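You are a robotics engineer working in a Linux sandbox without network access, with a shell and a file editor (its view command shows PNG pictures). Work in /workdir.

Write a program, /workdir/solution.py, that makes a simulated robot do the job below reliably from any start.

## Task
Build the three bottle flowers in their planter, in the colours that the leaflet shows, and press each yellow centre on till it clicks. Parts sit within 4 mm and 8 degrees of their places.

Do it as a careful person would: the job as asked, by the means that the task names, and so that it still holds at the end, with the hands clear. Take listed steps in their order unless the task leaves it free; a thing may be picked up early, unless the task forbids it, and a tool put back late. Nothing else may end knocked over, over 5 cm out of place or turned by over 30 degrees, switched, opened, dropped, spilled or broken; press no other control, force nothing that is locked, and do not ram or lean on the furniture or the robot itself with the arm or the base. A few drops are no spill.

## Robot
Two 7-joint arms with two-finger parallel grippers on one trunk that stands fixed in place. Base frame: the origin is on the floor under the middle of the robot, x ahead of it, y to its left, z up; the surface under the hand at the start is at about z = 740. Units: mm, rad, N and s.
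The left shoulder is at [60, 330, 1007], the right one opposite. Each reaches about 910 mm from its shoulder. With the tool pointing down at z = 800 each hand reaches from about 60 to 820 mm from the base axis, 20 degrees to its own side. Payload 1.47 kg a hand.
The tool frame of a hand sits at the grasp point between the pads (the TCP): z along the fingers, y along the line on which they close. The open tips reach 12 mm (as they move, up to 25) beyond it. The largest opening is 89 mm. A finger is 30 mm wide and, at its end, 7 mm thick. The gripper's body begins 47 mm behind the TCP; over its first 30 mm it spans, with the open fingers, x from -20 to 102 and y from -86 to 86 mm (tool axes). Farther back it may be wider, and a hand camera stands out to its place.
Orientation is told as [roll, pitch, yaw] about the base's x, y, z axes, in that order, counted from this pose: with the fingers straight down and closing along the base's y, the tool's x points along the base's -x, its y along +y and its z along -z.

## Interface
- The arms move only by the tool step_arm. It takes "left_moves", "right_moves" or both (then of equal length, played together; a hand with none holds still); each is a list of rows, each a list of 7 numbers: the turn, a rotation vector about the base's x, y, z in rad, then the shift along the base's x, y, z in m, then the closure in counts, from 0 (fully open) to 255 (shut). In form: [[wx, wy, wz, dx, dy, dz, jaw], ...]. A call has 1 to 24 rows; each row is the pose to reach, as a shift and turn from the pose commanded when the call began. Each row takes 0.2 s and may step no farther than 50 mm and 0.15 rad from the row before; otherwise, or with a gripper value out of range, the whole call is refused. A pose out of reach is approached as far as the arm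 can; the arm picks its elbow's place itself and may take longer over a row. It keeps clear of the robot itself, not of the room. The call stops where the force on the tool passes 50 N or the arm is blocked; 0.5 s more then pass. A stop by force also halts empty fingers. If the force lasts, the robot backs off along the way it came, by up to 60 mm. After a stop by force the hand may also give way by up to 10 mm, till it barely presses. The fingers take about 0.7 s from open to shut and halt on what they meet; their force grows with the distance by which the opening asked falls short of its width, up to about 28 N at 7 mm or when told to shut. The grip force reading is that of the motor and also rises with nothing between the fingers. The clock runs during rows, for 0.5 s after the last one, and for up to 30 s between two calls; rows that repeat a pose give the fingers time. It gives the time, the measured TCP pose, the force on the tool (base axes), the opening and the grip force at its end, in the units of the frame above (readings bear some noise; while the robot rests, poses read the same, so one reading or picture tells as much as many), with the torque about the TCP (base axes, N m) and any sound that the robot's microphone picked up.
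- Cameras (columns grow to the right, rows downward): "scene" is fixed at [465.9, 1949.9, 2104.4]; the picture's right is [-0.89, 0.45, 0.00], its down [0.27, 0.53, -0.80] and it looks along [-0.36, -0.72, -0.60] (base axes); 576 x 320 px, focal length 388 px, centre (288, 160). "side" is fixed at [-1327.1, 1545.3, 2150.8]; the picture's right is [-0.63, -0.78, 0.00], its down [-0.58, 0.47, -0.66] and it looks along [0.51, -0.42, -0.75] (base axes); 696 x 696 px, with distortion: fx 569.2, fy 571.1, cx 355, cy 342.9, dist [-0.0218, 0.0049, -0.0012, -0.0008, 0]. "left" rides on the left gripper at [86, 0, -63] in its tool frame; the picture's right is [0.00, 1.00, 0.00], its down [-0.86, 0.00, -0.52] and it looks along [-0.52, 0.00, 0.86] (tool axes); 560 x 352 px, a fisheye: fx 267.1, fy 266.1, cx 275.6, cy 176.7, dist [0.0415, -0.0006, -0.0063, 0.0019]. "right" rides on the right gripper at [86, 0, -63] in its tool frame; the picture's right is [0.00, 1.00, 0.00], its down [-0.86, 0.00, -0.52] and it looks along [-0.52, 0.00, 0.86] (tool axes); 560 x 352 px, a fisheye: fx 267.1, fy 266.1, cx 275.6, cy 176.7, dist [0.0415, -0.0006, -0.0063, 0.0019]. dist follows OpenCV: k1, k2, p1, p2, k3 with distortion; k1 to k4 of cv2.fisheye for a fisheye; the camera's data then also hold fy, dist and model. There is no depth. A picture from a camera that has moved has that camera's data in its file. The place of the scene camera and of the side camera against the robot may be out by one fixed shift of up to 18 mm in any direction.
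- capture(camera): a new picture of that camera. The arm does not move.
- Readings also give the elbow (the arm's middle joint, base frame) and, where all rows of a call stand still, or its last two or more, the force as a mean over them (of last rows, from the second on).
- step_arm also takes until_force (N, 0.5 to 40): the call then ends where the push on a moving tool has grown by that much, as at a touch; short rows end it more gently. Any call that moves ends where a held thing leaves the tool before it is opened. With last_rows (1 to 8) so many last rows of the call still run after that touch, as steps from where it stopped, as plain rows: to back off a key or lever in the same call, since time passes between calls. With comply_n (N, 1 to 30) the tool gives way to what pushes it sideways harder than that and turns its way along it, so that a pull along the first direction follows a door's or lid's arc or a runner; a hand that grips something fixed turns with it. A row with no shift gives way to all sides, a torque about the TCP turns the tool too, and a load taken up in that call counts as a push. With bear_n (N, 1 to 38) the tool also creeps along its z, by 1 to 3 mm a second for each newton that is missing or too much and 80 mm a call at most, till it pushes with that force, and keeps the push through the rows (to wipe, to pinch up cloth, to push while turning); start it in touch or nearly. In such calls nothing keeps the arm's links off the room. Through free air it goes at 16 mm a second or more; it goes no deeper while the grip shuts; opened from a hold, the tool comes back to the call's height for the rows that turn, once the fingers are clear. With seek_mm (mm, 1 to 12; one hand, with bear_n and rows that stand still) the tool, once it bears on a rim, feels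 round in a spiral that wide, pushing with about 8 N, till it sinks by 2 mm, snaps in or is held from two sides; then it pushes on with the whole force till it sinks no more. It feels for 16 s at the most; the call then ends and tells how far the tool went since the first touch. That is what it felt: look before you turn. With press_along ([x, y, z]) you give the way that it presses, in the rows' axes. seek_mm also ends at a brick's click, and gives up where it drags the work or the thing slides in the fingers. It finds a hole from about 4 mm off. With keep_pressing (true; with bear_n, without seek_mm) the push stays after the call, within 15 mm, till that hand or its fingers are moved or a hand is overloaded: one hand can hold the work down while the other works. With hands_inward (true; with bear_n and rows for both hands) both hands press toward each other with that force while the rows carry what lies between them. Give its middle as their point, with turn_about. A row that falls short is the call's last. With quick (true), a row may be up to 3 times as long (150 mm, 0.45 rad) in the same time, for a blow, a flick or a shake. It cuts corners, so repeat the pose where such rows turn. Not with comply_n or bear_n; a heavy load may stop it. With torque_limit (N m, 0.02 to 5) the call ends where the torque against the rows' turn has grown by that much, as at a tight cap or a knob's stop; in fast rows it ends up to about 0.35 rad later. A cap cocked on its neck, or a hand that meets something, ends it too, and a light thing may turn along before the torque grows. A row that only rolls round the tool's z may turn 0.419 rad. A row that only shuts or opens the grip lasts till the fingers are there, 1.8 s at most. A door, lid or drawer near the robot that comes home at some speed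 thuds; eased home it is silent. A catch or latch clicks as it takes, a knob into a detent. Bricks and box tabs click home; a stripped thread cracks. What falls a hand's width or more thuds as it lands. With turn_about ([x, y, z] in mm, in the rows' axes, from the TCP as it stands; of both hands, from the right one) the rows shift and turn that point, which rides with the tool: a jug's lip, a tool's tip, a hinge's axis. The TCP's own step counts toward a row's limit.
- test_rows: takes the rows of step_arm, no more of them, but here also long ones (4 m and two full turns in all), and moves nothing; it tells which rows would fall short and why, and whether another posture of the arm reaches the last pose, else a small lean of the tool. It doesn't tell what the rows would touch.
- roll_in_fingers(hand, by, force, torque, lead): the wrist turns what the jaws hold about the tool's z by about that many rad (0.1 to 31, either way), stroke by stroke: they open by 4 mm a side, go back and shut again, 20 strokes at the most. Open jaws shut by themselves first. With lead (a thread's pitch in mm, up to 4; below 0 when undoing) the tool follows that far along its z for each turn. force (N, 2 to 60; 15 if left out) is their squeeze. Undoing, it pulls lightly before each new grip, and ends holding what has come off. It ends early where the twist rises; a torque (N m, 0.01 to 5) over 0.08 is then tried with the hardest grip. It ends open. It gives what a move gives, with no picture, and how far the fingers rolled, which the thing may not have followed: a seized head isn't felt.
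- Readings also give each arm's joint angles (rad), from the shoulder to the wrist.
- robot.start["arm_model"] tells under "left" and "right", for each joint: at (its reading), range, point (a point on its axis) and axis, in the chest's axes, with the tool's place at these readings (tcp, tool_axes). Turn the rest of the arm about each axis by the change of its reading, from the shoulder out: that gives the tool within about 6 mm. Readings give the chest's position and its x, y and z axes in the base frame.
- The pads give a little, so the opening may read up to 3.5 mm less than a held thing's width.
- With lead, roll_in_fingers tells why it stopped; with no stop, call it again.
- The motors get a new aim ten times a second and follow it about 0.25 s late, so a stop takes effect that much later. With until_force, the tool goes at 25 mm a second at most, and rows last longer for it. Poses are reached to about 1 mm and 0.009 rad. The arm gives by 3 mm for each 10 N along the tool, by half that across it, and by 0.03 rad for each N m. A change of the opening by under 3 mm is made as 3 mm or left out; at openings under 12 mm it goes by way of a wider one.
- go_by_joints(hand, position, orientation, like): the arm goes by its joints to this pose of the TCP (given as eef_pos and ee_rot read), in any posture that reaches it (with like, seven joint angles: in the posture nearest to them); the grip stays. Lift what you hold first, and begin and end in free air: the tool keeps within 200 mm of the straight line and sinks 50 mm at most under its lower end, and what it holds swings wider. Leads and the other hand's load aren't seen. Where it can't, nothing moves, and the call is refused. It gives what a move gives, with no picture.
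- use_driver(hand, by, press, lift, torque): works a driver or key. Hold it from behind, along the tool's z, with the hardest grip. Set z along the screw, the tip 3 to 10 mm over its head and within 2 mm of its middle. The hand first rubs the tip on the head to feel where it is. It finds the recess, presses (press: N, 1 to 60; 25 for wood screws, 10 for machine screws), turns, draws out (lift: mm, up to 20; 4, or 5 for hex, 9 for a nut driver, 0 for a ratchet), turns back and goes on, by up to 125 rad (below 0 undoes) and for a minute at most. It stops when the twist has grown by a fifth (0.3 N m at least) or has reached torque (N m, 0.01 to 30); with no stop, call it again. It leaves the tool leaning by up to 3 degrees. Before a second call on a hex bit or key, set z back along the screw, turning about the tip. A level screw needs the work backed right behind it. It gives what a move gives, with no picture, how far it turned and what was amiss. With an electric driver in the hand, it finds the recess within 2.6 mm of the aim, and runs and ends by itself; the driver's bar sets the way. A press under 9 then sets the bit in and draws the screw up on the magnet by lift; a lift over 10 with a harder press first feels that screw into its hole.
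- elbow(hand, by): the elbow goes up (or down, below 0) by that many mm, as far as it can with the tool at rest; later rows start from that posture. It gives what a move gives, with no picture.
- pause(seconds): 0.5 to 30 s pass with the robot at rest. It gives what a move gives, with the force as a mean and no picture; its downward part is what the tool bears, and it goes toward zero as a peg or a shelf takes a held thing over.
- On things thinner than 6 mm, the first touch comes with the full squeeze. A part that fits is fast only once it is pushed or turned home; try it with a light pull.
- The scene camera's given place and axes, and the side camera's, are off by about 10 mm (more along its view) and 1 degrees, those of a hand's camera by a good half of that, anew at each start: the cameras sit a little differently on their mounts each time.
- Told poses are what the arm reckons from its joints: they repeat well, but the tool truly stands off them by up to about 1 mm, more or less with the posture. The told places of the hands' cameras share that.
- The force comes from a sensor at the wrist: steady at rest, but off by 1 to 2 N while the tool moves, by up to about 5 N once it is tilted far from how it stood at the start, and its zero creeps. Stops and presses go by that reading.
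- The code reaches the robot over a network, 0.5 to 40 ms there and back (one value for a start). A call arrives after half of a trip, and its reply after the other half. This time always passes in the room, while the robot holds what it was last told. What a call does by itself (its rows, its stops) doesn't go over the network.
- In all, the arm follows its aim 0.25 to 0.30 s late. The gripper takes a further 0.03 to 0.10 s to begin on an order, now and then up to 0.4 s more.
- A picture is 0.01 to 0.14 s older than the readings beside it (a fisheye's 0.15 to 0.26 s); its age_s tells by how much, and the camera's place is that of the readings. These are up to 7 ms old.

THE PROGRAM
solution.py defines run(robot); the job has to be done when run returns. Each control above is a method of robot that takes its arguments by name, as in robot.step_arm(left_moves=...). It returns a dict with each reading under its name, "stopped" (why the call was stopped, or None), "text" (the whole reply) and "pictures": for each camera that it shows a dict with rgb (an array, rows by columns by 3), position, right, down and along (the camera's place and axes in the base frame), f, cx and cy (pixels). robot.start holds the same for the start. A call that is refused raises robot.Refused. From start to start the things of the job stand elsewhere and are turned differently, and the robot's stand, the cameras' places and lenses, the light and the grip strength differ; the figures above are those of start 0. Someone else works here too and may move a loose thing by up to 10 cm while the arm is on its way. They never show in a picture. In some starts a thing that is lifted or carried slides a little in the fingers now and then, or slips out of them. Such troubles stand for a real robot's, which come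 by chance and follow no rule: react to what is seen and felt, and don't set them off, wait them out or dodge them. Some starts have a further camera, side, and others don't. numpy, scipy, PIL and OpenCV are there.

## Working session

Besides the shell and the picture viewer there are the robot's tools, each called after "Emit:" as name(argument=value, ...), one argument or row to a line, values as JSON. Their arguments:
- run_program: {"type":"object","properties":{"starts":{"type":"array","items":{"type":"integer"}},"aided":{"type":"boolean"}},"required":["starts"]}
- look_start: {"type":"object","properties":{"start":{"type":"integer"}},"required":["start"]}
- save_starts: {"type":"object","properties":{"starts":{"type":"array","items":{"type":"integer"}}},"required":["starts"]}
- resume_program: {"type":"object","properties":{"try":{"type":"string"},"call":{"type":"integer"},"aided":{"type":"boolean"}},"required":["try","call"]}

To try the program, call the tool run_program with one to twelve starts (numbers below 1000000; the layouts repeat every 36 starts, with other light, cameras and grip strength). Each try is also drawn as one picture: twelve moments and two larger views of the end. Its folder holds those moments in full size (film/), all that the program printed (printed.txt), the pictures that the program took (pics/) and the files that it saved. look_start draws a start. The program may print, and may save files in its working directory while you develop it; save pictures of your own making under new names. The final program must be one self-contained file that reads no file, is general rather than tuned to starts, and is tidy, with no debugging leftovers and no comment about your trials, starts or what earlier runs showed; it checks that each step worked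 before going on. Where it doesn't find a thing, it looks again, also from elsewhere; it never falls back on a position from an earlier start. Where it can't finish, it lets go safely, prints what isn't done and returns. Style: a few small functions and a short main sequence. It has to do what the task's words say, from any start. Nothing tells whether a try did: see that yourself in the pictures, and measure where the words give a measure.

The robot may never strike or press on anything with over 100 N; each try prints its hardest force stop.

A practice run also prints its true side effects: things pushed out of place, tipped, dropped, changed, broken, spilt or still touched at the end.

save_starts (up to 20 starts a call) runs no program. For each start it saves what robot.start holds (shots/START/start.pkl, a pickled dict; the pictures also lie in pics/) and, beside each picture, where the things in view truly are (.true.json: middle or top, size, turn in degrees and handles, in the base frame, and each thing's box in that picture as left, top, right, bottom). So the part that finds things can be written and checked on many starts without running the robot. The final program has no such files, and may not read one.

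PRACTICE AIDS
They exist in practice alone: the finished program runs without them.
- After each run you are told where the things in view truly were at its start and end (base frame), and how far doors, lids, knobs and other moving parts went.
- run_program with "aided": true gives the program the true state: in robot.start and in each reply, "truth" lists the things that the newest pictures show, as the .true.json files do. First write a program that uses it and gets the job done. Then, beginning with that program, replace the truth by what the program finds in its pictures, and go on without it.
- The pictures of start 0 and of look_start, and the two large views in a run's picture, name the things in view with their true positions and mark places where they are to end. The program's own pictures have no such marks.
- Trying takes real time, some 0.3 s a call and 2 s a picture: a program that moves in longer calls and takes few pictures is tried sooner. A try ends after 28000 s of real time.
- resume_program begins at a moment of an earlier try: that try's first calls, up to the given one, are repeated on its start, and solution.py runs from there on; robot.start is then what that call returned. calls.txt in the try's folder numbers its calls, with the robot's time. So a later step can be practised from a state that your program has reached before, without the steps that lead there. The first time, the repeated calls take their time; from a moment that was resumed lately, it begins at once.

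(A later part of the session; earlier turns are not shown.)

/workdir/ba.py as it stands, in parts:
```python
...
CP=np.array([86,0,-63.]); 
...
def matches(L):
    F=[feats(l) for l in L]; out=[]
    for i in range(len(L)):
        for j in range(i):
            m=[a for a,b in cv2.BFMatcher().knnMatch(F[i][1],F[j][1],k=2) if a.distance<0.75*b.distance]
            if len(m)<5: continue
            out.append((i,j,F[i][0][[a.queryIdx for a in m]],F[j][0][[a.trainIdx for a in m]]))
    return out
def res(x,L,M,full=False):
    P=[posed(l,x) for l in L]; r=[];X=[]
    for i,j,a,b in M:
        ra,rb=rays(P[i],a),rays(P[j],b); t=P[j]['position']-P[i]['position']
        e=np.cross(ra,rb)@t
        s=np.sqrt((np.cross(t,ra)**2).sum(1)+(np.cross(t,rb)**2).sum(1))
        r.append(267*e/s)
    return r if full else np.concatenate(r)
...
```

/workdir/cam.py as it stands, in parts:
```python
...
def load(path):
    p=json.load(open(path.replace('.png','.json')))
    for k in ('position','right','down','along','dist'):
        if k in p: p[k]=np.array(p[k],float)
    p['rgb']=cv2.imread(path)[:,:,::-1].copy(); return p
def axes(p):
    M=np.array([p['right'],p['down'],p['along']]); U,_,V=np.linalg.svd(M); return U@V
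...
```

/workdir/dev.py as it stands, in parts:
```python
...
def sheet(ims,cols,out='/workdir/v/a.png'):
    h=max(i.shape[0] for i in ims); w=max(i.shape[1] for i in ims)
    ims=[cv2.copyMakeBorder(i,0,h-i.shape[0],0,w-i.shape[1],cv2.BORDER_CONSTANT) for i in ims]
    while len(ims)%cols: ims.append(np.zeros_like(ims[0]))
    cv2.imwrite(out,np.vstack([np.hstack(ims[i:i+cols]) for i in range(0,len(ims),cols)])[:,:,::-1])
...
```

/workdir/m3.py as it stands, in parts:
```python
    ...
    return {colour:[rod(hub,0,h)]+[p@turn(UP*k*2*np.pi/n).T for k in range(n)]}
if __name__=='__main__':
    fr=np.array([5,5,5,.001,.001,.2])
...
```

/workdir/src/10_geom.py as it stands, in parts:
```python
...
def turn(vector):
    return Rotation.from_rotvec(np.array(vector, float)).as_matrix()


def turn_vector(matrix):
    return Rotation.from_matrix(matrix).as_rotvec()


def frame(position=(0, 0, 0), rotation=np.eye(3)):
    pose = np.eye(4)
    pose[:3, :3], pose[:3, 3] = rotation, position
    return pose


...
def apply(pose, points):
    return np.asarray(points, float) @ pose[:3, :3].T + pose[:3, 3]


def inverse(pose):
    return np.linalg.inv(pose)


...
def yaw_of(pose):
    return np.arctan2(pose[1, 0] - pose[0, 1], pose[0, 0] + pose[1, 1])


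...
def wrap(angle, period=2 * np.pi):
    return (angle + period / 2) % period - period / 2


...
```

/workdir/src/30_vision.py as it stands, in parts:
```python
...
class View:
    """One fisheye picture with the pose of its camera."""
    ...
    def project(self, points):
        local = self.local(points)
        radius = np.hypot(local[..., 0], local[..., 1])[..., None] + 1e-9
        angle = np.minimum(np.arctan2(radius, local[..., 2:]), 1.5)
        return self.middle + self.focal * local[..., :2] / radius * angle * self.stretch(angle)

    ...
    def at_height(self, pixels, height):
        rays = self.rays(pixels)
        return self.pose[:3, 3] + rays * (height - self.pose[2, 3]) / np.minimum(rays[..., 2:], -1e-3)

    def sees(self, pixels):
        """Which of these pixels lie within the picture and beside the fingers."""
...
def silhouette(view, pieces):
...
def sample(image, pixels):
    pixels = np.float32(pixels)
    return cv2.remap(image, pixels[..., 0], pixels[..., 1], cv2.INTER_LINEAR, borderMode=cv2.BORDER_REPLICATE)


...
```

View /workdir/v/a.png

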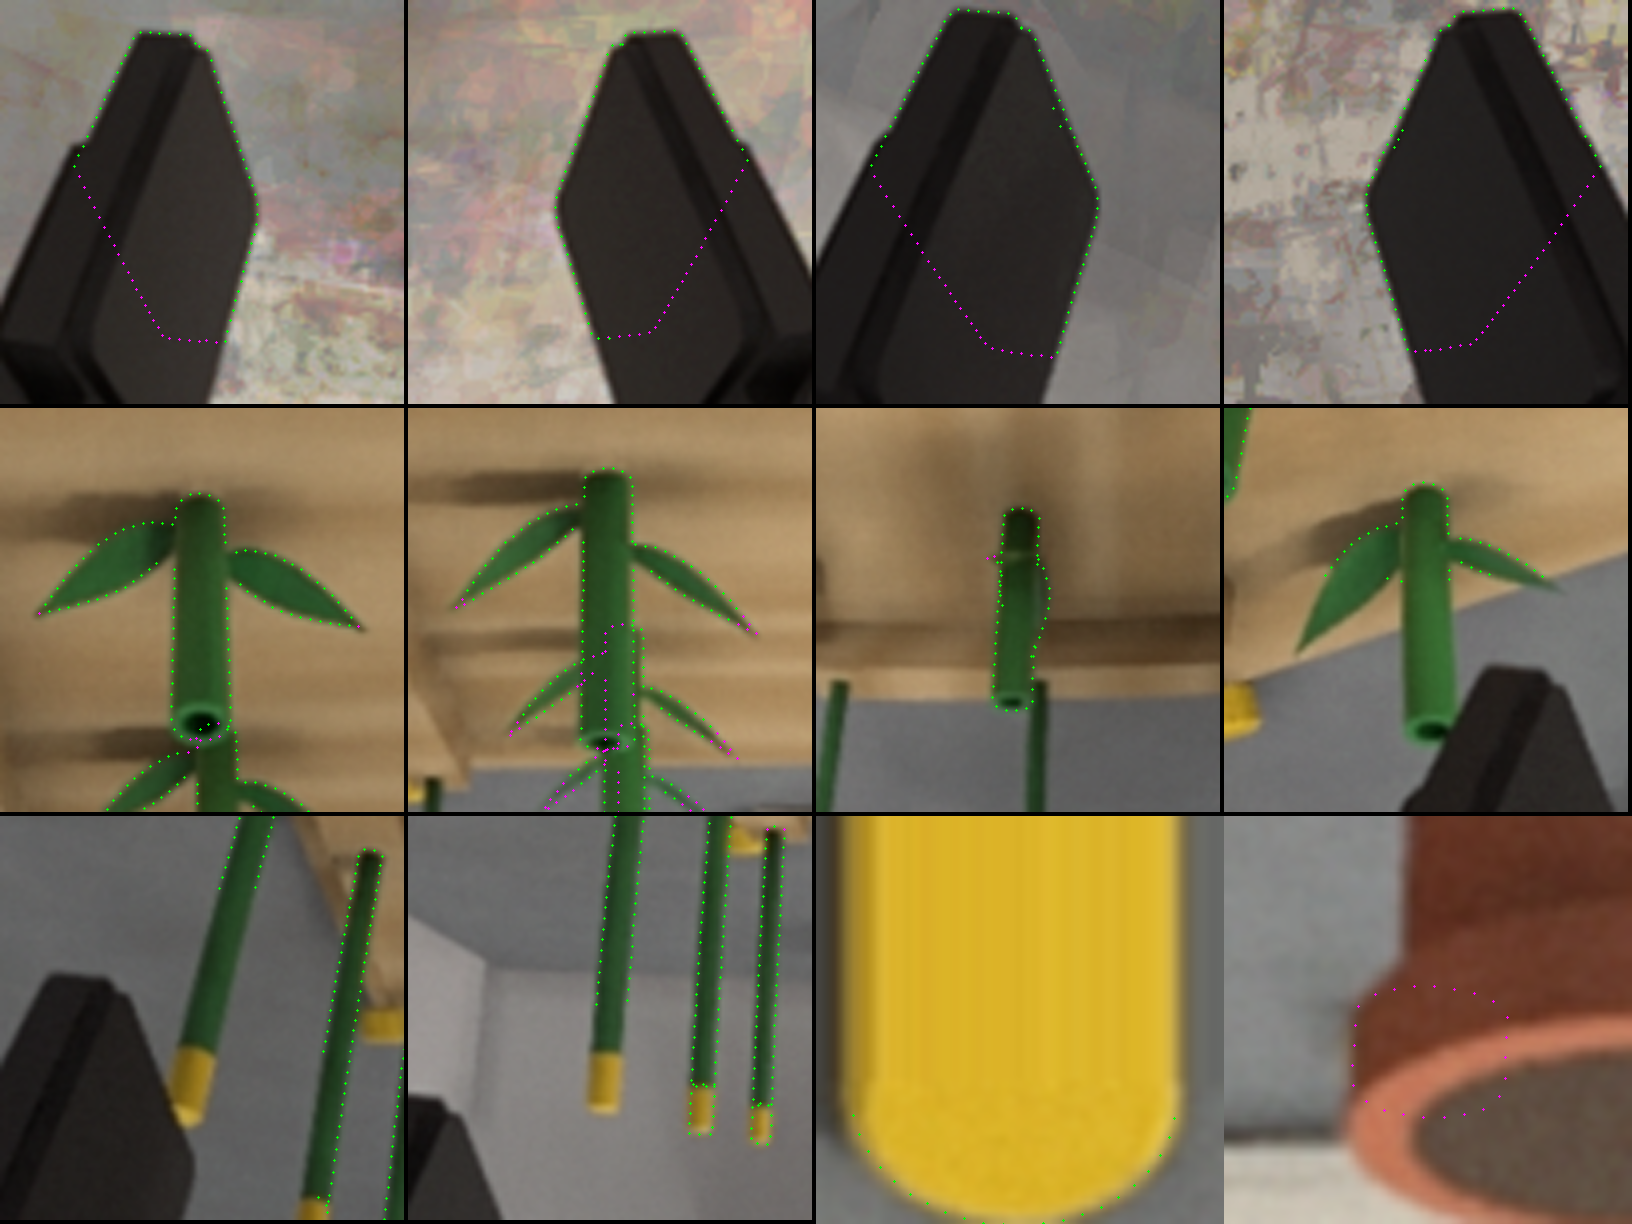

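```bash
cd /workdir
cat > src/20_shapes.py <<'E'
# ---------------------------------------------------------------- the kit, as convex pieces by colour
# Each part's frame has its origin in the middle of its foot and z along its axis.

def disc(radius, height, x=0.0, corners=24):
    angles = np.arange(corners) * 2 * np.pi / corners
    return np.stack([x + radius * np.cos(angles), radius * np.sin(angles), np.full(corners, float(height))], 1)


def rod(radius, low, high, x=0.0, corners=24):
    return np.vstack([disc(radius, low, x, corners), disc(radius, high, x, corners)])


def box(xs, ys, zs):
    return np.array([[x, y, z] for x in xs for y in ys for z in zs], float)


def ring_pieces(petals, height, middle, length, width, rise):
    angles = np.linspace(-1.95, 1.95, 13)
    x = np.append(middle + length * np.cos(angles), [8, 8])
    y = np.append(width * np.sin(angles), [3.9, -3.9])
    petal = np.stack([x, y, np.polyval(rise[1:], x - 8) + rise[0] * y * y], 1)
    return [rod(9, 0, height)] + [petal @ turn(UP * k * 2 * np.pi / petals).T for k in range(petals)]


def leaf(root, tip, low, high):
    return np.array([[root + (tip - root) * t, side * width, low + (high - low) * t - 14 * t * (1 - t)]
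                     for t, width in zip(np.linspace(0, 1, 6), (2.7, 7.3, 9.1, 8.2, 5.0, 0.2)) for side in (-1, 1)])


def finger_slab(half_width, tip, ys):
    angles = np.linspace(0, np.pi / 2, 4)
    edge = [(side * (half_width - 3 + 3 * np.cos(a)), tip - 3 + 3 * np.sin(a)) for side in (-1, 1) for a in angles]
    return np.array([[x, y, z] for x, z in edge + [(-half_width, -8), (half_width, -8)] for y in ys])


POTS = [(94.0, 46.0), (0.0, 80.0), (-94.0, 60.0)]  # place along the planter and height, from the white dot's end
PLANTER = {"soil": [disc(25.3, height, x, 32) for x, height in POTS],
           "clay": [box((-124.5, 124.5), (-34.7, 34.7), (0, 15))]
           + [piece for x, height in POTS for piece in (rod(31, height - 10, height, x, 32), rod(27, 15, height - 10, x))]}
STEM = {"green": [rod(3.78, 0, 138.3, corners=16)], "yellow": [rod(3.78, 138.3, 154, corners=16)]}
SLEEVE = {"green": [rod(6.5, 0, 76, corners=16), leaf(6, 39.5, 8.8, 38.7), leaf(-6, -37.6, 22, 47.6)]}
CENTRE = {"yellow": [np.vstack([rod(13.25, 0, 12.5), disc(12.1, 14)])]}
LARGE_RING = ring_pieces(6, 19, 28.7, 12.3, 13.9, (0.0117, 0.0007, 0.38, -0.3))
SMALL_RING = ring_pieces(5, 18, 21.4, 8.5, 11.0, (0.0192, 0.0159, 0.18, 1.4))
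OPEN_FINGERS = {"dark": [finger_slab(half_width, tip, side * np.array(ys)) for side in (-1, 1)
                         for half_width, tip, ys in ((14.7, 10.6, (44.45, 46.45)), (15, 12, (46.45, 51.8)))]}

E
cat > src/40_hand.py <<'E'
# ---------------------------------------------------------------- a hand with its camera

FULL_OPENING = 88.9
CAMERA = frame((86, 0, -63), np.array([[0, -0.8557, -0.5174], [1, 0, 0], [0, -0.5174, 0.8557]]))


def tool_pose(position, heading=0.0, lean=0.6):
    """The fingers lean from straight down toward the heading, with the camera on that side."""
    return frame(position, turn(UP * heading) @ turn([0, -lean, 0]) @ turn(UP * np.pi) @ TOOL_DOWN)


def heading_of(pose):
    return yaw_of(pose[:3, :3] @ tool_pose((0, 0, 0), 0, 0)[:3, :3].T)


def finger_advance(opening):
    """How much farther the tips reach than when they are fully open."""
    return np.interp(opening, (0, 15, 33, 60, 75, FULL_OPENING), (13, 13, 12, 8, 4.5, 0))


def finger_pieces(opening):
    """A generous cover of both fingers and their links, in the tool's frame."""
    y, z = opening / 2, finger_advance(opening)
    return [piece * (1, side, 1) for side in (-1, 1) for piece in (
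        box((-15.5, 15.5), (y - 0.3, y + 7.8), (z - 30, z + 12.5)),
        box((-12, 12), (y, y + 14), (z - 32, z - 1)),
        np.vstack([box((-19, 19), (y - 1, y + 19), (z - 21, z - 45)), box((-19, 19), (y + 50,), (z - 52,))]))]


class Hand:
    def __init__(self, robot, side):
        self.robot, self.side = robot, side
        self.sign = 1 if side == "left" else -1
        self.shoulder = np.array([60.0, 330.0 * self.sign, 1007.0])
        self.camera, self.balance, self.jaw = CAMERA, np.ones(3), 0
        self.read(robot.start)

    def read(self, reply):
        self.reply = reply
        self.pose = frame(reply[self.side + "_eef_pos"],
                          Rotation.from_euler("xyz", reply[self.side + "_ee_rot"]).as_matrix() @ TOOL_DOWN)
        self.opening = reply[self.side + "_width"]
        self.force = np.array(reply[self.side + "_contact_force"], float)
        return reply

    def rows(self, poses, origin):
        return [[*turn_vector(pose[:3, :3] @ origin[:3, :3].T), *(pose - origin)[:3, 3] / 1000, self.jaw]
                for pose in poses]

    def play(self, rows, **options):
        return self.read(self.robot.step_arm(**{self.side + "_moves": np.array(rows, float).tolist()}, **options))

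    def path(self, start, goal, pace):
        """Poses along a straight line that starts and ends gently and never winds the wrist round its back."""
        first, last = (wrap(heading_of(pose) + 0.3 * self.sign) - 0.3 * self.sign for pose in (start, goal))
        lean = turn(-UP * first) @ start[:3, :3]
        bend = turn_vector(turn(-UP * last) @ goal[:3, :3] @ lean.T)
        shift = (goal - start)[:3, 3]
        steps = max(np.linalg.norm(shift) / pace, np.hypot(last - first + bend[2], np.hypot(*bend[:2])) / 0.13)
        speeds = np.ones(int(steps) + 2)
        speeds[[0, -1]] = 0.5
        return [frame(start[:3, 3] + t * shift, turn(UP * (first + t * (last - first))) @ turn(t * bend) @ lean)
                for t in np.cumsum(speeds) / speeds.sum()]

    def go(self, *goals, pace=40.0):
        """Moves through free air by way of the goals. Tells whether the last one was reached."""
        origin, poses = self.pose, []
        for start, goal in zip((self.pose, *goals), goals):
            poses += self.path(start, goal, pace)
        poses += [poses[-1]] * 2
        for first in range(0, len(poses), 22):
            batch = poses[first:first + 22]
            if self.play(self.rows(batch, origin))["stopped"] or not self.near(batch[-1], 6):
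                self.rest()
                return False
            origin = batch[-1]
        return True

    def near(self, pose, distance):
        return np.linalg.norm((pose - self.pose)[:3, 3]) < distance \
            and np.linalg.norm(turn_vector(pose[:3, :3] @ self.pose[:3, :3].T)) < distance / 100

    def slide(self, shift, step=6.0, **options):
        """A straight move from the pose last commanded, as is needed in touch with something."""
        count = int(np.clip(np.ceil(np.linalg.norm(shift) / step), 1, 22))
        rows = [[0, 0, 0, *np.multiply(shift, k / count / 1000), self.jaw] for k in range(1, count + 1)]
        return self.play(rows + rows[-1:] * 2, **options)

    def rest(self):
        return self.read(self.robot.pause(seconds=0.5))

    def open(self, opening):
        self.jaw = float(np.interp(opening, (0, 32.8, 60.7, FULL_OPENING), (255, 160, 80, 0)))
        return self.slide((0, 0, 0))

    def view(self, picture, pose, opening):
        view = View(picture, self.camera, self.balance)
        hidden = cv2.dilate(silhouette(view, finger_pieces(opening)), np.ones((3, 3), np.uint8)) > 0
        return View(picture, pose @ self.camera, self.balance, hidden)

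    def capture(self):
        return self.robot.capture(camera=self.side)["pictures"][self.side]

    def look(self):
        return self.view(self.capture(), self.pose, self.opening)

    def calibrate(self, shots):
        """Finds how the camera sits on its mount, and its colour cast, from (picture, tool pose) pairs."""
        pictures = [picture for picture, _ in shots]
        still = dict(pictures[0], rgb=np.median([picture["rgb"] for picture in pictures], axis=0))
        self.camera = seat_by_fingers(still, self.camera, (16, 10, 6, 4, 2))
        self.camera = self.camera @ frame(rotation=turn(turn_by_features(shots, self.camera)))
        self.camera = seat_by_fingers(still, self.camera, (6, 4, 2, 2))
        self.balance = table_balance([self.view(*shot, FULL_OPENING) for shot in shots])


def seat_by_fingers(picture, camera, reaches):
    """Shifts the camera so that the open fingers lie where its picture shows them."""
    view = View(picture, camera)
    starts = [frame(camera[:3, 2] * depth) for depth in (0, -8, 8, -16, 16)]
    fits = [fit([view], OPEN_FINGERS, start, (10, 10, 10, 0, 0, 0), reaches) for start in starts]
    return inverse(max(fits, key=lambda result: result[1])[0]) @ camera


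def turn_by_features(shots, camera):
    """The small turn of the camera with which rays to the same spot, from several places, meet."""
    sift, spots, pairs = cv2.SIFT_create(contrastThreshold=0.015, enable_precise_upscale=True), [], []
    for picture, pose in shots:
        view = View(picture, camera)
        clear = 1 - cv2.dilate(silhouette(view, finger_pieces(FULL_OPENING)), np.ones((15, 15), np.uint8))
        points, marks = sift.detectAndCompute(cv2.cvtColor(picture["rgb"], cv2.COLOR_RGB2GRAY), clear)
        if len(points) > 10:
            spots.append((pose @ camera, View(picture, np.eye(4)).rays([point.pt for point in points]), marks))
    for index, (pose, rays, marks) in enumerate(spots):
        for other, other_rays, other_marks in spots[:index]:
            good = [a for a, b in cv2.BFMatcher().knnMatch(marks, other_marks, k=2) if a.distance < 0.75 * b.distance]
            pairs.append((pose, rays[[m.queryIdx for m in good]], other, other_rays[[m.trainIdx for m in good]]))

    def misses(spin):
        gaps = [spin * 0.1]
        for pose, rays, other, other_rays in pairs:
            a, b = rays @ (pose[:3, :3] @ turn(spin)).T, other_rays @ (other[:3, :3] @ turn(spin)).T
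            base = (other - pose)[:3, 3]
            gaps.append(np.cross(a, b) @ base / np.sqrt((np.cross(base, a) ** 2 + np.cross(base, b) ** 2).sum(1)))
        return np.concatenate(gaps)

    spin = np.zeros(3)
    for scale in (0.01, 0.003, 0.001):
        spin = least_squares(misses, spin, loss="cauchy", f_scale=scale).x
    return spin


def table_balance(views):
    """Gains for red, green and blue that make the table top a middle grey."""
    pixels = np.mgrid[10:550:5, 10:340:5].reshape(2, -1).T
    colours = []
    for view in views:
        x, y, _ = view.at_height(pixels, TABLE).T
        near = view.sees(pixels) & (abs(x - view.pose[0, 3]) < 200) & (abs(y - view.pose[1, 3]) < 300)
        colours.append(view.picture["rgb"][pixels[near, 1], pixels[near, 0]] + 1.0)
    colours = np.concatenate(colours)
    tint = np.log(colours / colours.mean(1, keepdims=True))
    middle = np.array([0.0, 0.0, 0.04])
    for spread in (0.15, 0.08, 0.05, 0.04):
        chosen = np.linalg.norm(tint - middle, axis=1) < spread
        middle = np.median(tint[chosen], axis=0)
    return 125 / np.median(colours[chosen].mean(1)) / np.exp(middle)

E
cat > mk.sh <<'E'
#!/bin/bash
# mk.sh [extra files]: builds solution.py
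cd /workdir; python3 - "$@" <<'P'
import glob,sys
t=[open(f).read().strip('\n') for f in sorted(glob.glob('src/[0-8]*.py'))+sys.argv[1:]]
open('solution.py','w').write('\n\n\n'.join(t)+'\n')
P
python3 -m py_compile solution.py && wc -l solution.py
E
chmod +x mk.sh; mkdir -p exp; cat > exp/common.py <<'E'
import pickle, time
np.set_printoptions(precision=2, suppress=True, linewidth=200)
SHOTS = []
def snap(h, name):
    pic = h.capture(); SHOTS.append(dict(name=name, side=h.side, pic=pic, pose=h.pose.copy(), opening=h.opening, camera=h.camera, balance=h.balance))
    return h.view(pic, h.pose, h.opening)
def save(): pickle.dump(SHOTS, open('shots.pkl', 'wb'))
def tr(reply, name): return [t for t in reply['truth'] if name in t['name']]
def say(h, tag):
    r = h.reply; lines = r['text'].split('\n')
    extra = [l for l in lines if not l.startswith(('left', 'right', 'chest', 'time_s'))]
    print(tag, 't=%.1f' % r['time_s'], h.pose[:3, 3], 'F', h.force, 'w', h.opening, r[h.side + '_gripper_force'], 'stop:', r['stopped'], extra)
def joints(h, tag): print(tag, h.pose[:3, 3], np.array(h.reply[h.side + '_joint angles']), h.reply[h.side + '_elbow'])
def start_up(robot):
    L, R = Hand(robot, 'left'), Hand(robot, 'right')
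    for h in (L, R): h.go(tool_pose((420, 400 * h.sign, 1040), 0, .55)); joints(h, 'home')
    for h in (L, R):
        shots = []
        for x, y in ((430, 420), (680, 420), (680, 120), (430, 120)):
            ok = h.go(tool_pose((x, y * h.sign, 1040), 0, .55)); joints(h, ok); snap(h, 'cal'); shots.append((SHOTS[-1]['pic'], h.pose))
        h.calibrate(shots); d = inverse(CAMERA) @ h.camera; print(h.side, d[:3, 3], turn_vector(d[:3, :3]) * 1000, h.balance)
        h.go(tool_pose((420, 400 * h.sign, 1040), 0, .55))
    return L, R
E
cat > exp/e1.py <<'E'
def run(robot):
    t0 = time.time()
    try: main(robot)
    finally: save(); print('real', time.time() - t0)
def main(robot):
    L, R = start_up(robot)
    # look at the left gripper with the right camera
    L.go(tool_pose((480, 60, 1000), 0, 0)); joints(L, 'L')
    R.go(tool_pose((480, -200, 1030), 1.57, 1.57)); joints(R, 'R'); snap(R, 'grip'); SHOTS[-1]['other'] = L.pose
    L.go(tool_pose((480, 60, 1000), 1.57, 0)); snap(R, 'grip'); SHOTS[-1]['other'] = L.pose
    L.open(20); snap(R, 'grip'); SHOTS[-1]['other'] = L.pose
    L.go(tool_pose((480, 60, 1000), 0, 0)); snap(R, 'grip'); SHOTS[-1]['other'] = L.pose
    for w in (8, 20, 33, 45, 60, 75):
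        L.open(w); say(L, w); snap(L, 'jaw')
    L.open(89)
    R.go(tool_pose((420, -400, 1040), 0, .55))
    # postures
    for p, hd, ln in (((300, 300, 800), 0, .6), ((300, 300, 800), 0, .3), ((450, 200, 800), 0, .6), ((450, 520, 800), 0, .6), ((450, 520, 800), 1, .6), ((450, 520, 800), -1, .6), ((700, 520, 800), 0, .6), ((880, 400, 800), 0, .7)):
        ok = L.go(tool_pose(p, hd, ln)); joints(L, (ok, hd, ln))
    L.go(tool_pose((600, 300, 1000), 0, .6))
    # leaflet close up
    L.go(tool_pose((640, -100, 1040), 0, .6))
    for p in ((800, -190, 840), (810, -100, 850)):
        R_ = tool_pose(p, 0, 1.3); 
    L.go(tool_pose((420, 400, 1040), 0, .55))
    R.go(tool_pose((700, -190, 960), 0, .6)); R.go(tool_pose((800, -185, 815), np.pi, -.55)) if False else None
    for p in ((780, -185, 830), (790, -185, 800)):
        ok = R.go(tool_pose(p, 0, .9)); joints(R, ok); snap(R, 'leaflet')
        break
    R.go(tool_pose((700, -190, 960), 0, .6))
E
sed -i 's/for p in ((780, -185, 830), (790, -185, 800)):/for p in ((770, -185, 840),):/' exp/e1.py
./mk.sh exp/common.py exp/e1.py
```

```text
496 solution.py
```

Emit:
run_program(
  starts=[0],
)

```text
start 0: the program ran to its end; ended at 109 s after 65 calls; force stops 0; side effects: none; picture: runs/006_start0/film.png
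truly, at the start (base frame, mm): plaster planter middle [607.0, -6.0, 780.0], turned -97.0 degrees; flower stem middle [513.0, -413.0, 826.0], turned -86.0 degrees; leaf sleeve middle [499.0, -332.0, 787.0], turned -86.0 degrees; large petal ring middle [688.0, 382.0, 759.0], turned 12.0 degrees; small petal ring middle [579.0, 185.0, 758.0], turned -131.0 degrees; flower stem middle [598.0, -406.0, 826.0], turned -86.0 degrees; leaf sleeve middle [591.0, -324.0, 787.0], turned -86.0 degrees; large petal ring middle [480.0, 132.0, 749.0], turned 127.0 degrees; small petal ring middle [685.0, 265.0, 758.0], turned -46.0 degrees; flower stem middle [682.0, -399.0, 826.0], turned -86.0 degrees; leaf sleeve middle [683.0, -317.0, 787.0], turned -86.0 degrees; large petal ring middle [497.0, 525.0, 749.0], turned 94.0 degrees; small petal ring middle [481.0, 28.0, 749.0], turned -167.0 degrees; flower centre middle [471.0, -427.0, 756.0], turned 152.0 degrees; flower centre middle [746.0, -423.0, 753.0], turned -108.0 degrees; flower centre middle [759.0, -48.0, 747.0], turned 15.0 degrees
truly, at the end (base frame, mm): plaster planter middle [607.0, -6.0, 780.0], turned -97.0 degrees; flower stem middle [513.0, -413.0, 826.0], turned -86.0 degrees; leaf sleeve middle [499.0, -332.0, 787.0], turned -86.0 degrees; large petal ring middle [688.0, 382.0, 759.0], turned 12.0 degrees; small petal ring middle [579.0, 185.0, 758.0], turned -131.0 degrees; flower stem middle [598.0, -406.0, 826.0], turned -86.0 degrees; leaf sleeve middle [591.0, -324.0, 787.0], turned -86.0 degrees; large petal ring middle [480.0, 132.0, 749.0], turned 127.0 degrees; small petal ring middle [685.0, 265.0, 758.0], turned -46.0 degrees; flower stem middle [682.0, -399.0, 826.0], turned -86.0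 degrees; leaf sleeve middle [683.0, -317.0, 787.0], turned -86.0 degrees; large petal ring middle [575.0, 551.0, 749.0], turned 93.0 degrees; small petal ring middle [481.0, 28.0, 749.0], turned -167.0 degrees; flower centre middle [471.0, -427.0, 756.0], turned 152.0 degrees; flower centre middle [746.0, -423.0, 753.0], turned -108.0 degrees; flower centre middle [759.0, -48.0, 747.0], turned 15.0 degrees
  0.72 -0.09] [-121.9, -356.9, 1241.1]
True [ 429.5  420.6 1039.7] [-0.2  -0.74 -0.09  2.67  0.14  0.69 -0.37] [-97.1, 303.0, 1258.9]
True [ 680.6  419.2 1040.1] [-0.12  0.14 -0.04  1.87  0.16  0.6  -0.27] [152.1, 343.2, 1289.8]
True [ 680.   120.2 1040.4] [ 0.3   0.25  0.08  1.72 -0.34  0.68  0.59] [175.0, 289.9, 1278.0]
True [ 429.7  120.1 1039.3] [ 0.42 -0.51  0.19  2.48 -0.32  0.73  0.81] [-34.1, 361.1, 1288.0]
left [-3.83 -1.05 -4.06] [-3.33  5.95  0.12] [0.77 0.84 0.87]
True [ 430.3 -420.1 1040.1] [ 0.07 -0.78 -0.34  2.65 -0.17  0.7  -0.14] [-108.0, -360.0, 1250.9]
True [ 680.5 -419.4 1040.5] [ 0.27  0.15 -0.45  1.88  0.27  0.59 -0.34] [153.0, -327.9, 1290.0]
True [ 679.8 -120.7 1040.2] [ 0.7   0.26 -0.37  1.73 -0.17  0.66  0.48] [166.0, -264.9, 1278.0]
True [ 429.8 -120.  1040. ] [ 0.83 -0.5  -0.17  2.46 -0.58  0.81  0.99] [1.9, -407.0, 1289.1]
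right [-1.89 -2.08 11.82] [ 3.49 -0.11 -9.35] [1.09 1.15 1.13]
L [480.   59.6 999.9] [ 0.6   0.08 -0.03  1.85  0.    1.2   0.57] [121.9, 289.2, 1295.1]
R [ 479.8 -199.3 1029.7] [ 1.55 -1.82 -1.5   2.35 -0.33  0.85 -1.26] [106.9, -615.8, 937.9]
8 t=58.1 [ 479.9   60.1 1000.2] F [-0.1  0.2  0.2] w 7.7 0.1 stop: None []
20 t=59.5 [ 479.9   60.1 1000.2] F [-0.1  0.2  0.2] w 20.5 0.0 stop: None []
33 t=60.9 [ 479.9   60.1 1000.2] F [-0.1  0.2  0.2] w 33.7 0.1 stop: None []
45 t=62.3 [ 479.9   60.2 1000.2] F [0.  0.3 0.2] w 45.5 0.0 stop: None []
60 t=63.7 [ 479.9   60.1 1000.2] F [-0.1  0.3  0.2] w 60.5 0.2 stop: None []
75 t=65.0 [ 479.9   60.1 1000.2] F [0.  0.2 0.2] w 75.7 0.1 stop: None []
(False, 0, 0.6) [334.4 254.1 838.1] [ 0.42 -0.69 -0.37  3.16 -1.12  0.3   1.1 ] [-66.8, 408.1, 1264.9]
(False, 0, 0.3) [314.5 281.  816.1] [ 0.88 -1.11 -1.13  3.16 -1.51  0.9   1.1 ] [-64.0, 555.1, 1158.0]
(True, 0, 0.6) [450.2 199.  800.1] [ 1.85 -0.77 -1.6   2.69 -1.99  0.83  1.8 ] [168.0, 513.2, 1216.0]
(True, 0, 0.6) [449.9 520.9 800.2] [ 1.2  -0.62 -2.04  2.49 -1.92  0.05  0.89] [34.9, 523.9, 1231.1]
(True, 1, 0.6) [449.7 519.6 799.7] [ 1.28 -0.68 -1.67  2.59 -1.85  0.91  2.  ] [55.0, 526.1, 1231.0]
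(True, -1, 0.6) [449.7 519.8 799.3] [ 2.07 -0.74 -2.81  1.74 -2.68 -0.89  1.01] [187.1, 526.9, 1191.0]
(True, 0, 0.6) [700.6 520.1 801. ] [ 2.68 -0.92 -3.05  1.19 -2.8  -0.51  2.46] [299.0, 443.1, 1144.1]
(False, 0, 0.7) [779.  466.8 799.4] [ 2.88 -1.36 -3.07  0.37 -3.   -0.79  2.8 ] [348.0, 405.1, 1017.2]
True [ 769.9 -185.   840. ] [ 0.65  0.83 -0.56  1.82 -0.22 -0.29  0.67] [271.9, -202.0, 1172.1]
real 111.90671896934509
```

```bash
cd /workdir
cat > m5.py <<'E'
from dev import *
S=pickle.load(open('runs/006_start0/shots.pkl','rb'))
def V(s): return View(s['pic'],s['pose']@s['camera'],s['balance'])
def plane(v,pose,u,w,ur,wr,s):
    U,W=np.meshgrid(np.arange(ur[0]*s,ur[1]*s)/s,np.arange(wr[0]*s,wr[1]*s)/s)
    im=np.clip(sample(v.rgb,v.project(apply(pose,U[...,None]*np.array(u)+W[...,None]*np.array(w)))),0,255)
    im=((im/255)**.7*255).astype(np.uint8)
    for k in range(ur[0],ur[1],20): cv2.line(im,(int((k-ur[0])*s),0),(int((k-ur[0])*s),im.shape[0]),(0,200,200),1); cv2.putText(im,str(k),(int((k-ur[0])*s)+2,im.shape[0]-5),0,.33,(255,0,0))
    for k in range(wr[0],wr[1],20): cv2.line(im,(0,int((k-wr[0])*s)),(im.shape[1],int((k-wr[0])*s)),(0,200,200),1); cv2.putText(im,str(k),(0,int((k-wr[0])*s)-2),0,.33,(255,0,0))
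    return im
if __name__=='__main__':
    G=[s for s in S if s['name']=='grip']
    ims=[plane(V(g),g['other'],u,[0,0,1],(-120,140),(-260,40),1.7) for g,u in zip(G,([1,0,0],[0,1,0],[0,1,0],[1,0,0]))]
    for s in [s for s in S if s['name']=='jaw'][:4]:
        v=View(s['pic'],s['camera'],s['balance']); m=silhouette(v,finger_pieces(s['opening'])); im=np.clip(v.rgb*1.5,0,255).astype(np.uint8)
        cv2.drawContours(im,cv2.findContours(m,0,1)[0],-1,(0,255,0)); ims.append(cv2.resize(im[190:,135:425],None,fx=1.5,fy=1.5))
    top=np.hstack(ims[:4]); bot=np.hstack(ims[4:]); l=S[-1]; v=V(l)
    lf=plane(v,frame(np.array([805,181,745.5]),np.array([[0.0366,-0.9993,0.0047],[-0.529,-0.023,-0.848],[0,0,1]]).T),[1,0,0],[0,1,0],(220,420),(-100,-20),1)
    U,W=np.meshgrid(np.arange(215*8,420*8)/8,np.arange(-100*8,-25*8)/8)
    lf=np.clip(cv2.remap(v.rgb,*np.float32(v.project(np.array([805,181,745.5])+U[...,None]*[0.0366,-0.9993,0.0047]+W[...,None]*[-0.529,-0.023,-0.848])).transpose(2,0,1),cv2.INTER_CUBIC),0,255).astype(np.uint8)
    out=np.zeros((top.shape[0]+bot.shape[0]+600,top.shape[1],3),np.uint8); out[:top.shape[0]]=top; out[top.shape[0]:top.shape[0]+bot.shape[0],:bot.shape[1]]=bot; out[-600:,:1640]=lf
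    cv2.imwrite('v/a.png',out[:,:,::-1])
E
python3 m5.py
```

```text
(no output)
```

View /workdir/v/a.png

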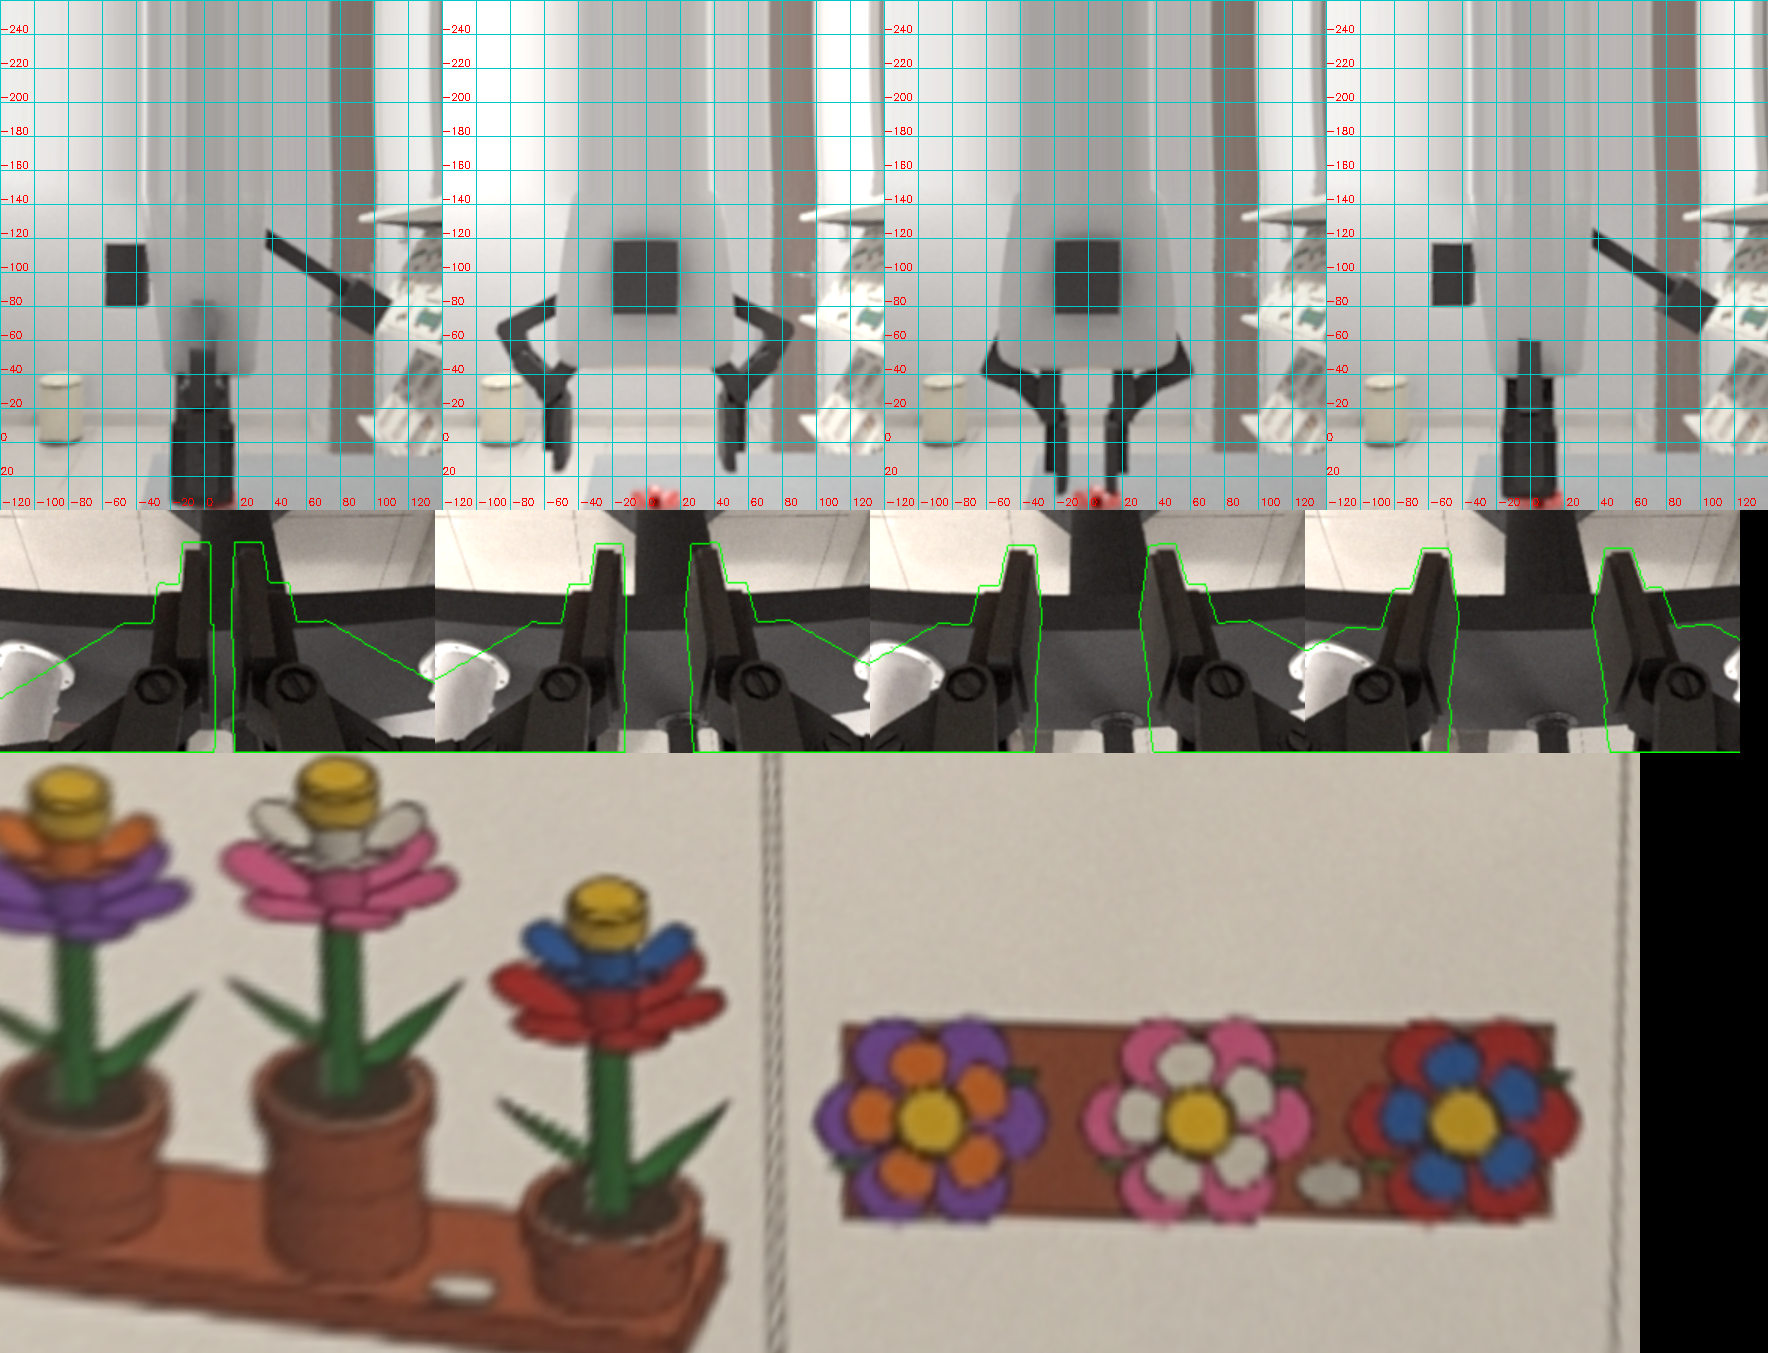

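```bash
cd /workdir
cat > m6.py <<'E'
from dev import *
S=pickle.load(open('runs/006_start0/shots.pkl','rb'))
for side in ('left','right'):
    C=[s for s in S if s['name']=='cal' and s['side']==side]
    shots=[(s['pic'],s['pose']) for s in C]
    for s in C:
        p=s['pic']; T=frame(p['position'],np.array([p['right'],p['down'],p['along']]).T); d=inverse(s['pose']@CAMERA)@T; print(d[:3,3],turn_vector(d[:3,:3])*1000)
    still=dict(shots[0][0],rgb=np.median([p['rgb'] for p,_ in shots],0))
    cam=seat_by_fingers(still,CAMERA,(16,10,6,4,2))
    print(side,turn_by_features(shots,cam)*1000)
    for k in range(4): print('  ',turn_by_features(shots[:k]+shots[k+1:],cam)*1000)
sheet([s['pic']['rgb'] for s in S if s['name']=='cal'][:4],2)
E
python3 m6.py
```

```text
[-0.07 -0.02 -1.22] [ 1.83 -0.66 -0.15]
[-0.06 -0.02 -1.67] [ 1.93 -2.03 -0.77]
[-0.11  0.18 -1.32] [ 1.23 -1.43 -0.84]
[-0.5  -0.32 -1.44] [-0.66  0.13  2.33]
left [-3.33  5.95  0.12]
   [-3.87  2.67 -0.05]
   [-4.03 11.2  -0.04]
   [-3.17 10.05  0.05]
   [-3.14  3.46 -0.15]
[-1.13 -0.42 -0.32] [ 0.63 -1.1   0.09]
[-1.14 -0.5  -0.03] [ 1.23 -0.46  1.95]
[-1.13 -0.4  -0.1 ] [ 1.14 -1.29 -0.29]
[-1.35 -0.62 -0.2 ] [ 0.53 -1.1   0.09]
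right [ 3.49 -0.11 -9.35]
   [ 1.35  0.66 -9.07]
   [  0.52  -0.77 -10.54]
   [ 6.5  -3.51 -9.51]
   [11.52  0.53 -8.8 ]
```

View /workdir/v/a.png

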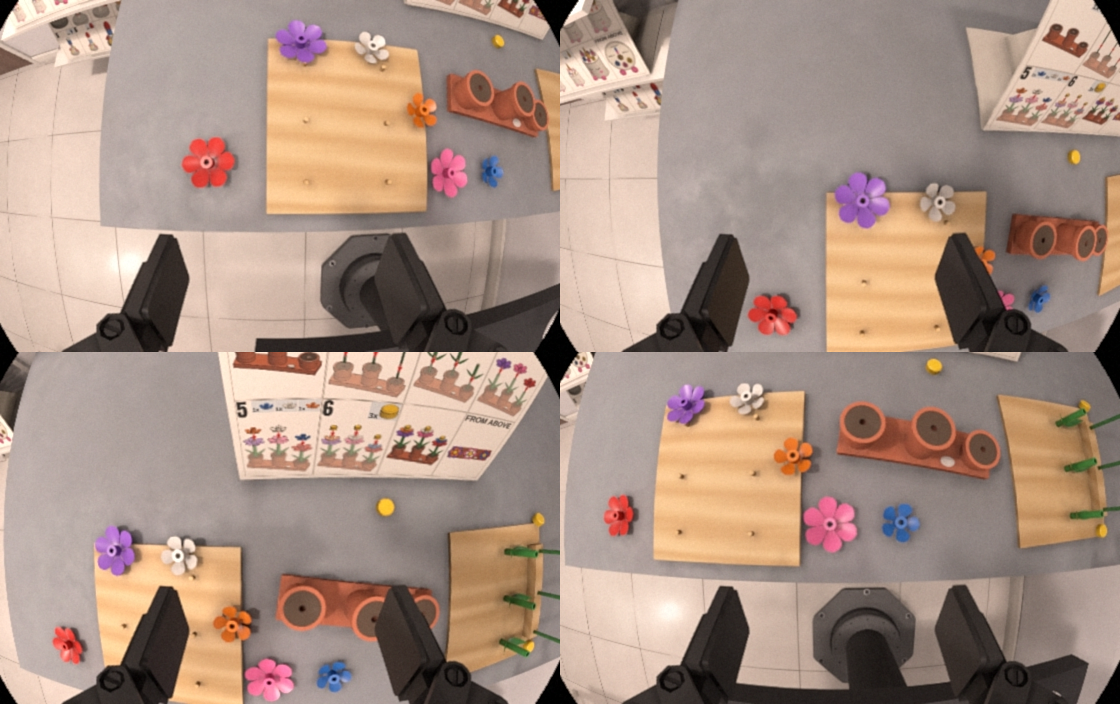

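```bash
cd /workdir; cat > m7.py <<'E'
from ba import *
import copy
np.set_printoptions(precision=4,suppress=True,linewidth=150)
LOG=pickle.load(open('runs/005_start0/log.pkl','rb')); cal=pickle.load(open('cal0.pkl','rb'))
for side,idx in (('left',[0,2,3,4,5,6,7,8,9,10,11,12,13,14,15,16,19]),('right',[23,25,26,27,28,29,30,31,32,33,35])):
    L=[LOG[i] for i in idx]; M=matches(L); x=cal[side]
    M=[(i,j,a[abs(r)<1.5],b[abs(r)<1.5]) for (i,j,a,b),r in zip(M,res(x,L,M,True)) if (abs(r)<1.5).sum()>10]
    for mode in ('cam','tcp','tcp_pos','tcp_rot'):
        L2=[]
        for l in L:
            p=dict(l[5])
            if mode in('tcp','tcp_pos'): p['position']=l[2]+l[3]@CP
            if mode in('tcp','tcp_rot'): p['right'],p['down'],p['along']=CA@l[3].T
            L2.append(l[:5]+(p,))
        s=least_squares(res,x,args=(L2,M),loss='cauchy',f_scale=.3,x_scale=[1,1,1,.003,.003,.003]); print(side,mode,s.x,s.cost,np.median(abs(s.fun)))
    for l in L: print('   ',(l[5]['position']-l[2]-l[3]@CP).round(2),(Rot.from_matrix(axes(l[5]).T@CA@l[3].T).as_rotvec()*1000).round(1))
E
python3 m7.py
```

```text
left cam [-3.0015 -1.3684 -2.5716 -0.0029 -0.0008 -0.0021] 101.21705079224215 0.1933941128898738
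left tcp [-2.4671 -0.9985 -2.0335 -0.0032 -0.0001 -0.0027] 114.77925265559297 0.24817619155288007
left tcp_pos [-3.1161 -1.1717 -3.3487 -0.0031 -0.0013 -0.0015] 104.3476465286287 0.20851133445727973
left tcp_rot [-2.3639 -1.1765 -1.229  -0.003   0.0005 -0.0034] 123.3135968975143 0.27185489909008403
    [-0.07  0.36  1.37] [ 0.6 -1.  -0.8]
    [-0.2   0.26  1.13] [ 2.3 -2.3 -0.4]
    [-0.07  0.08  1.25] [ 1.2 -1.  -0.2]
    [ 0.13 -0.07  1.64] [0.3 0.5 0.3]
    [-0.12 -0.01  1.38] [ 1.2 -0.6 -0.5]
    [-0.28  0.39  1.15] [ 1.  -1.5 -1. ]
    [-0.2   0.24  1.24] [ 1.  -0.5 -2. ]
    [-0.35 -0.04  1.34] [ 1.2 -1.2 -0.9]
    [-0.18  0.23  1.37] [ 1.9 -0.3  0.2]
    [-0.27  0.15  1.55] [ 0.8 -0.3 -0.4]
    [-0.37 -0.03  1.64] [ 0.9 -0.7  0.1]
    [-0.15  0.22  1.35] [ 1.1 -1.6 -0.5]
    [-0.37  0.    1.2 ] [ 0.9 -0.8 -1. ]
    [-0.56  0.29  1.29] [ 0.7  0.  -1.2]
    [-0.41  0.25  1.05] [ 2.3 -1.7 -1.1]
    [-0.24  0.07  1.21] [ 1.5  0.4 -1.2]
    [-0.44  0.28  1.22] [ 0.4 -0.4 -1.2]
right cam [-1.5956 -2.2722 12.0187 -0.0034 -0.0004  0.0098] 75.83781924521408 0.14046931038957794
right tcp [-2.0779 -2.9511 12.4043 -0.0009 -0.0022  0.0115] 81.94589139936774 0.16377285884211362
right tcp_pos [-1.8171 -2.2981 12.2477 -0.0032 -0.0006  0.0099] 81.6426073350238 0.16103447318812195
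right tcp_rot [-1.8802 -2.9262 12.1806 -0.0011 -0.002   0.0114] 84.32859884228807 0.16964988897597408
    [0.2  1.57 0.  ] [ 1.3 -1.9 -1.4]
    [0.31 1.31 0.14] [ 0.9 -1.2 -0.3]
    [0.34 1.4  0.27] [ 0.4 -0.8 -2.1]
    [0.54 1.69 0.07] [-0.7  0.2 -1.3]
    [0.19 1.4  0.27] [ 0.5 -0.8 -0.1]
    [0.4  1.   0.17] [ 1.7 -1.8 -1.7]
    [0.51 0.86 0.21] [ 1.8 -1.2 -0.7]
    [0.41 1.43 0.42] [ 1.7 -0.6  0.1]
    [-0.03  0.99  0.07] [ 1.  -0.4 -0.2]
    [0.31 0.9  0.16] [ 1.2 -0.6 -0.1]
    [0.31 1.03 0.07] [ 0.3 -1.1  0.3]
```

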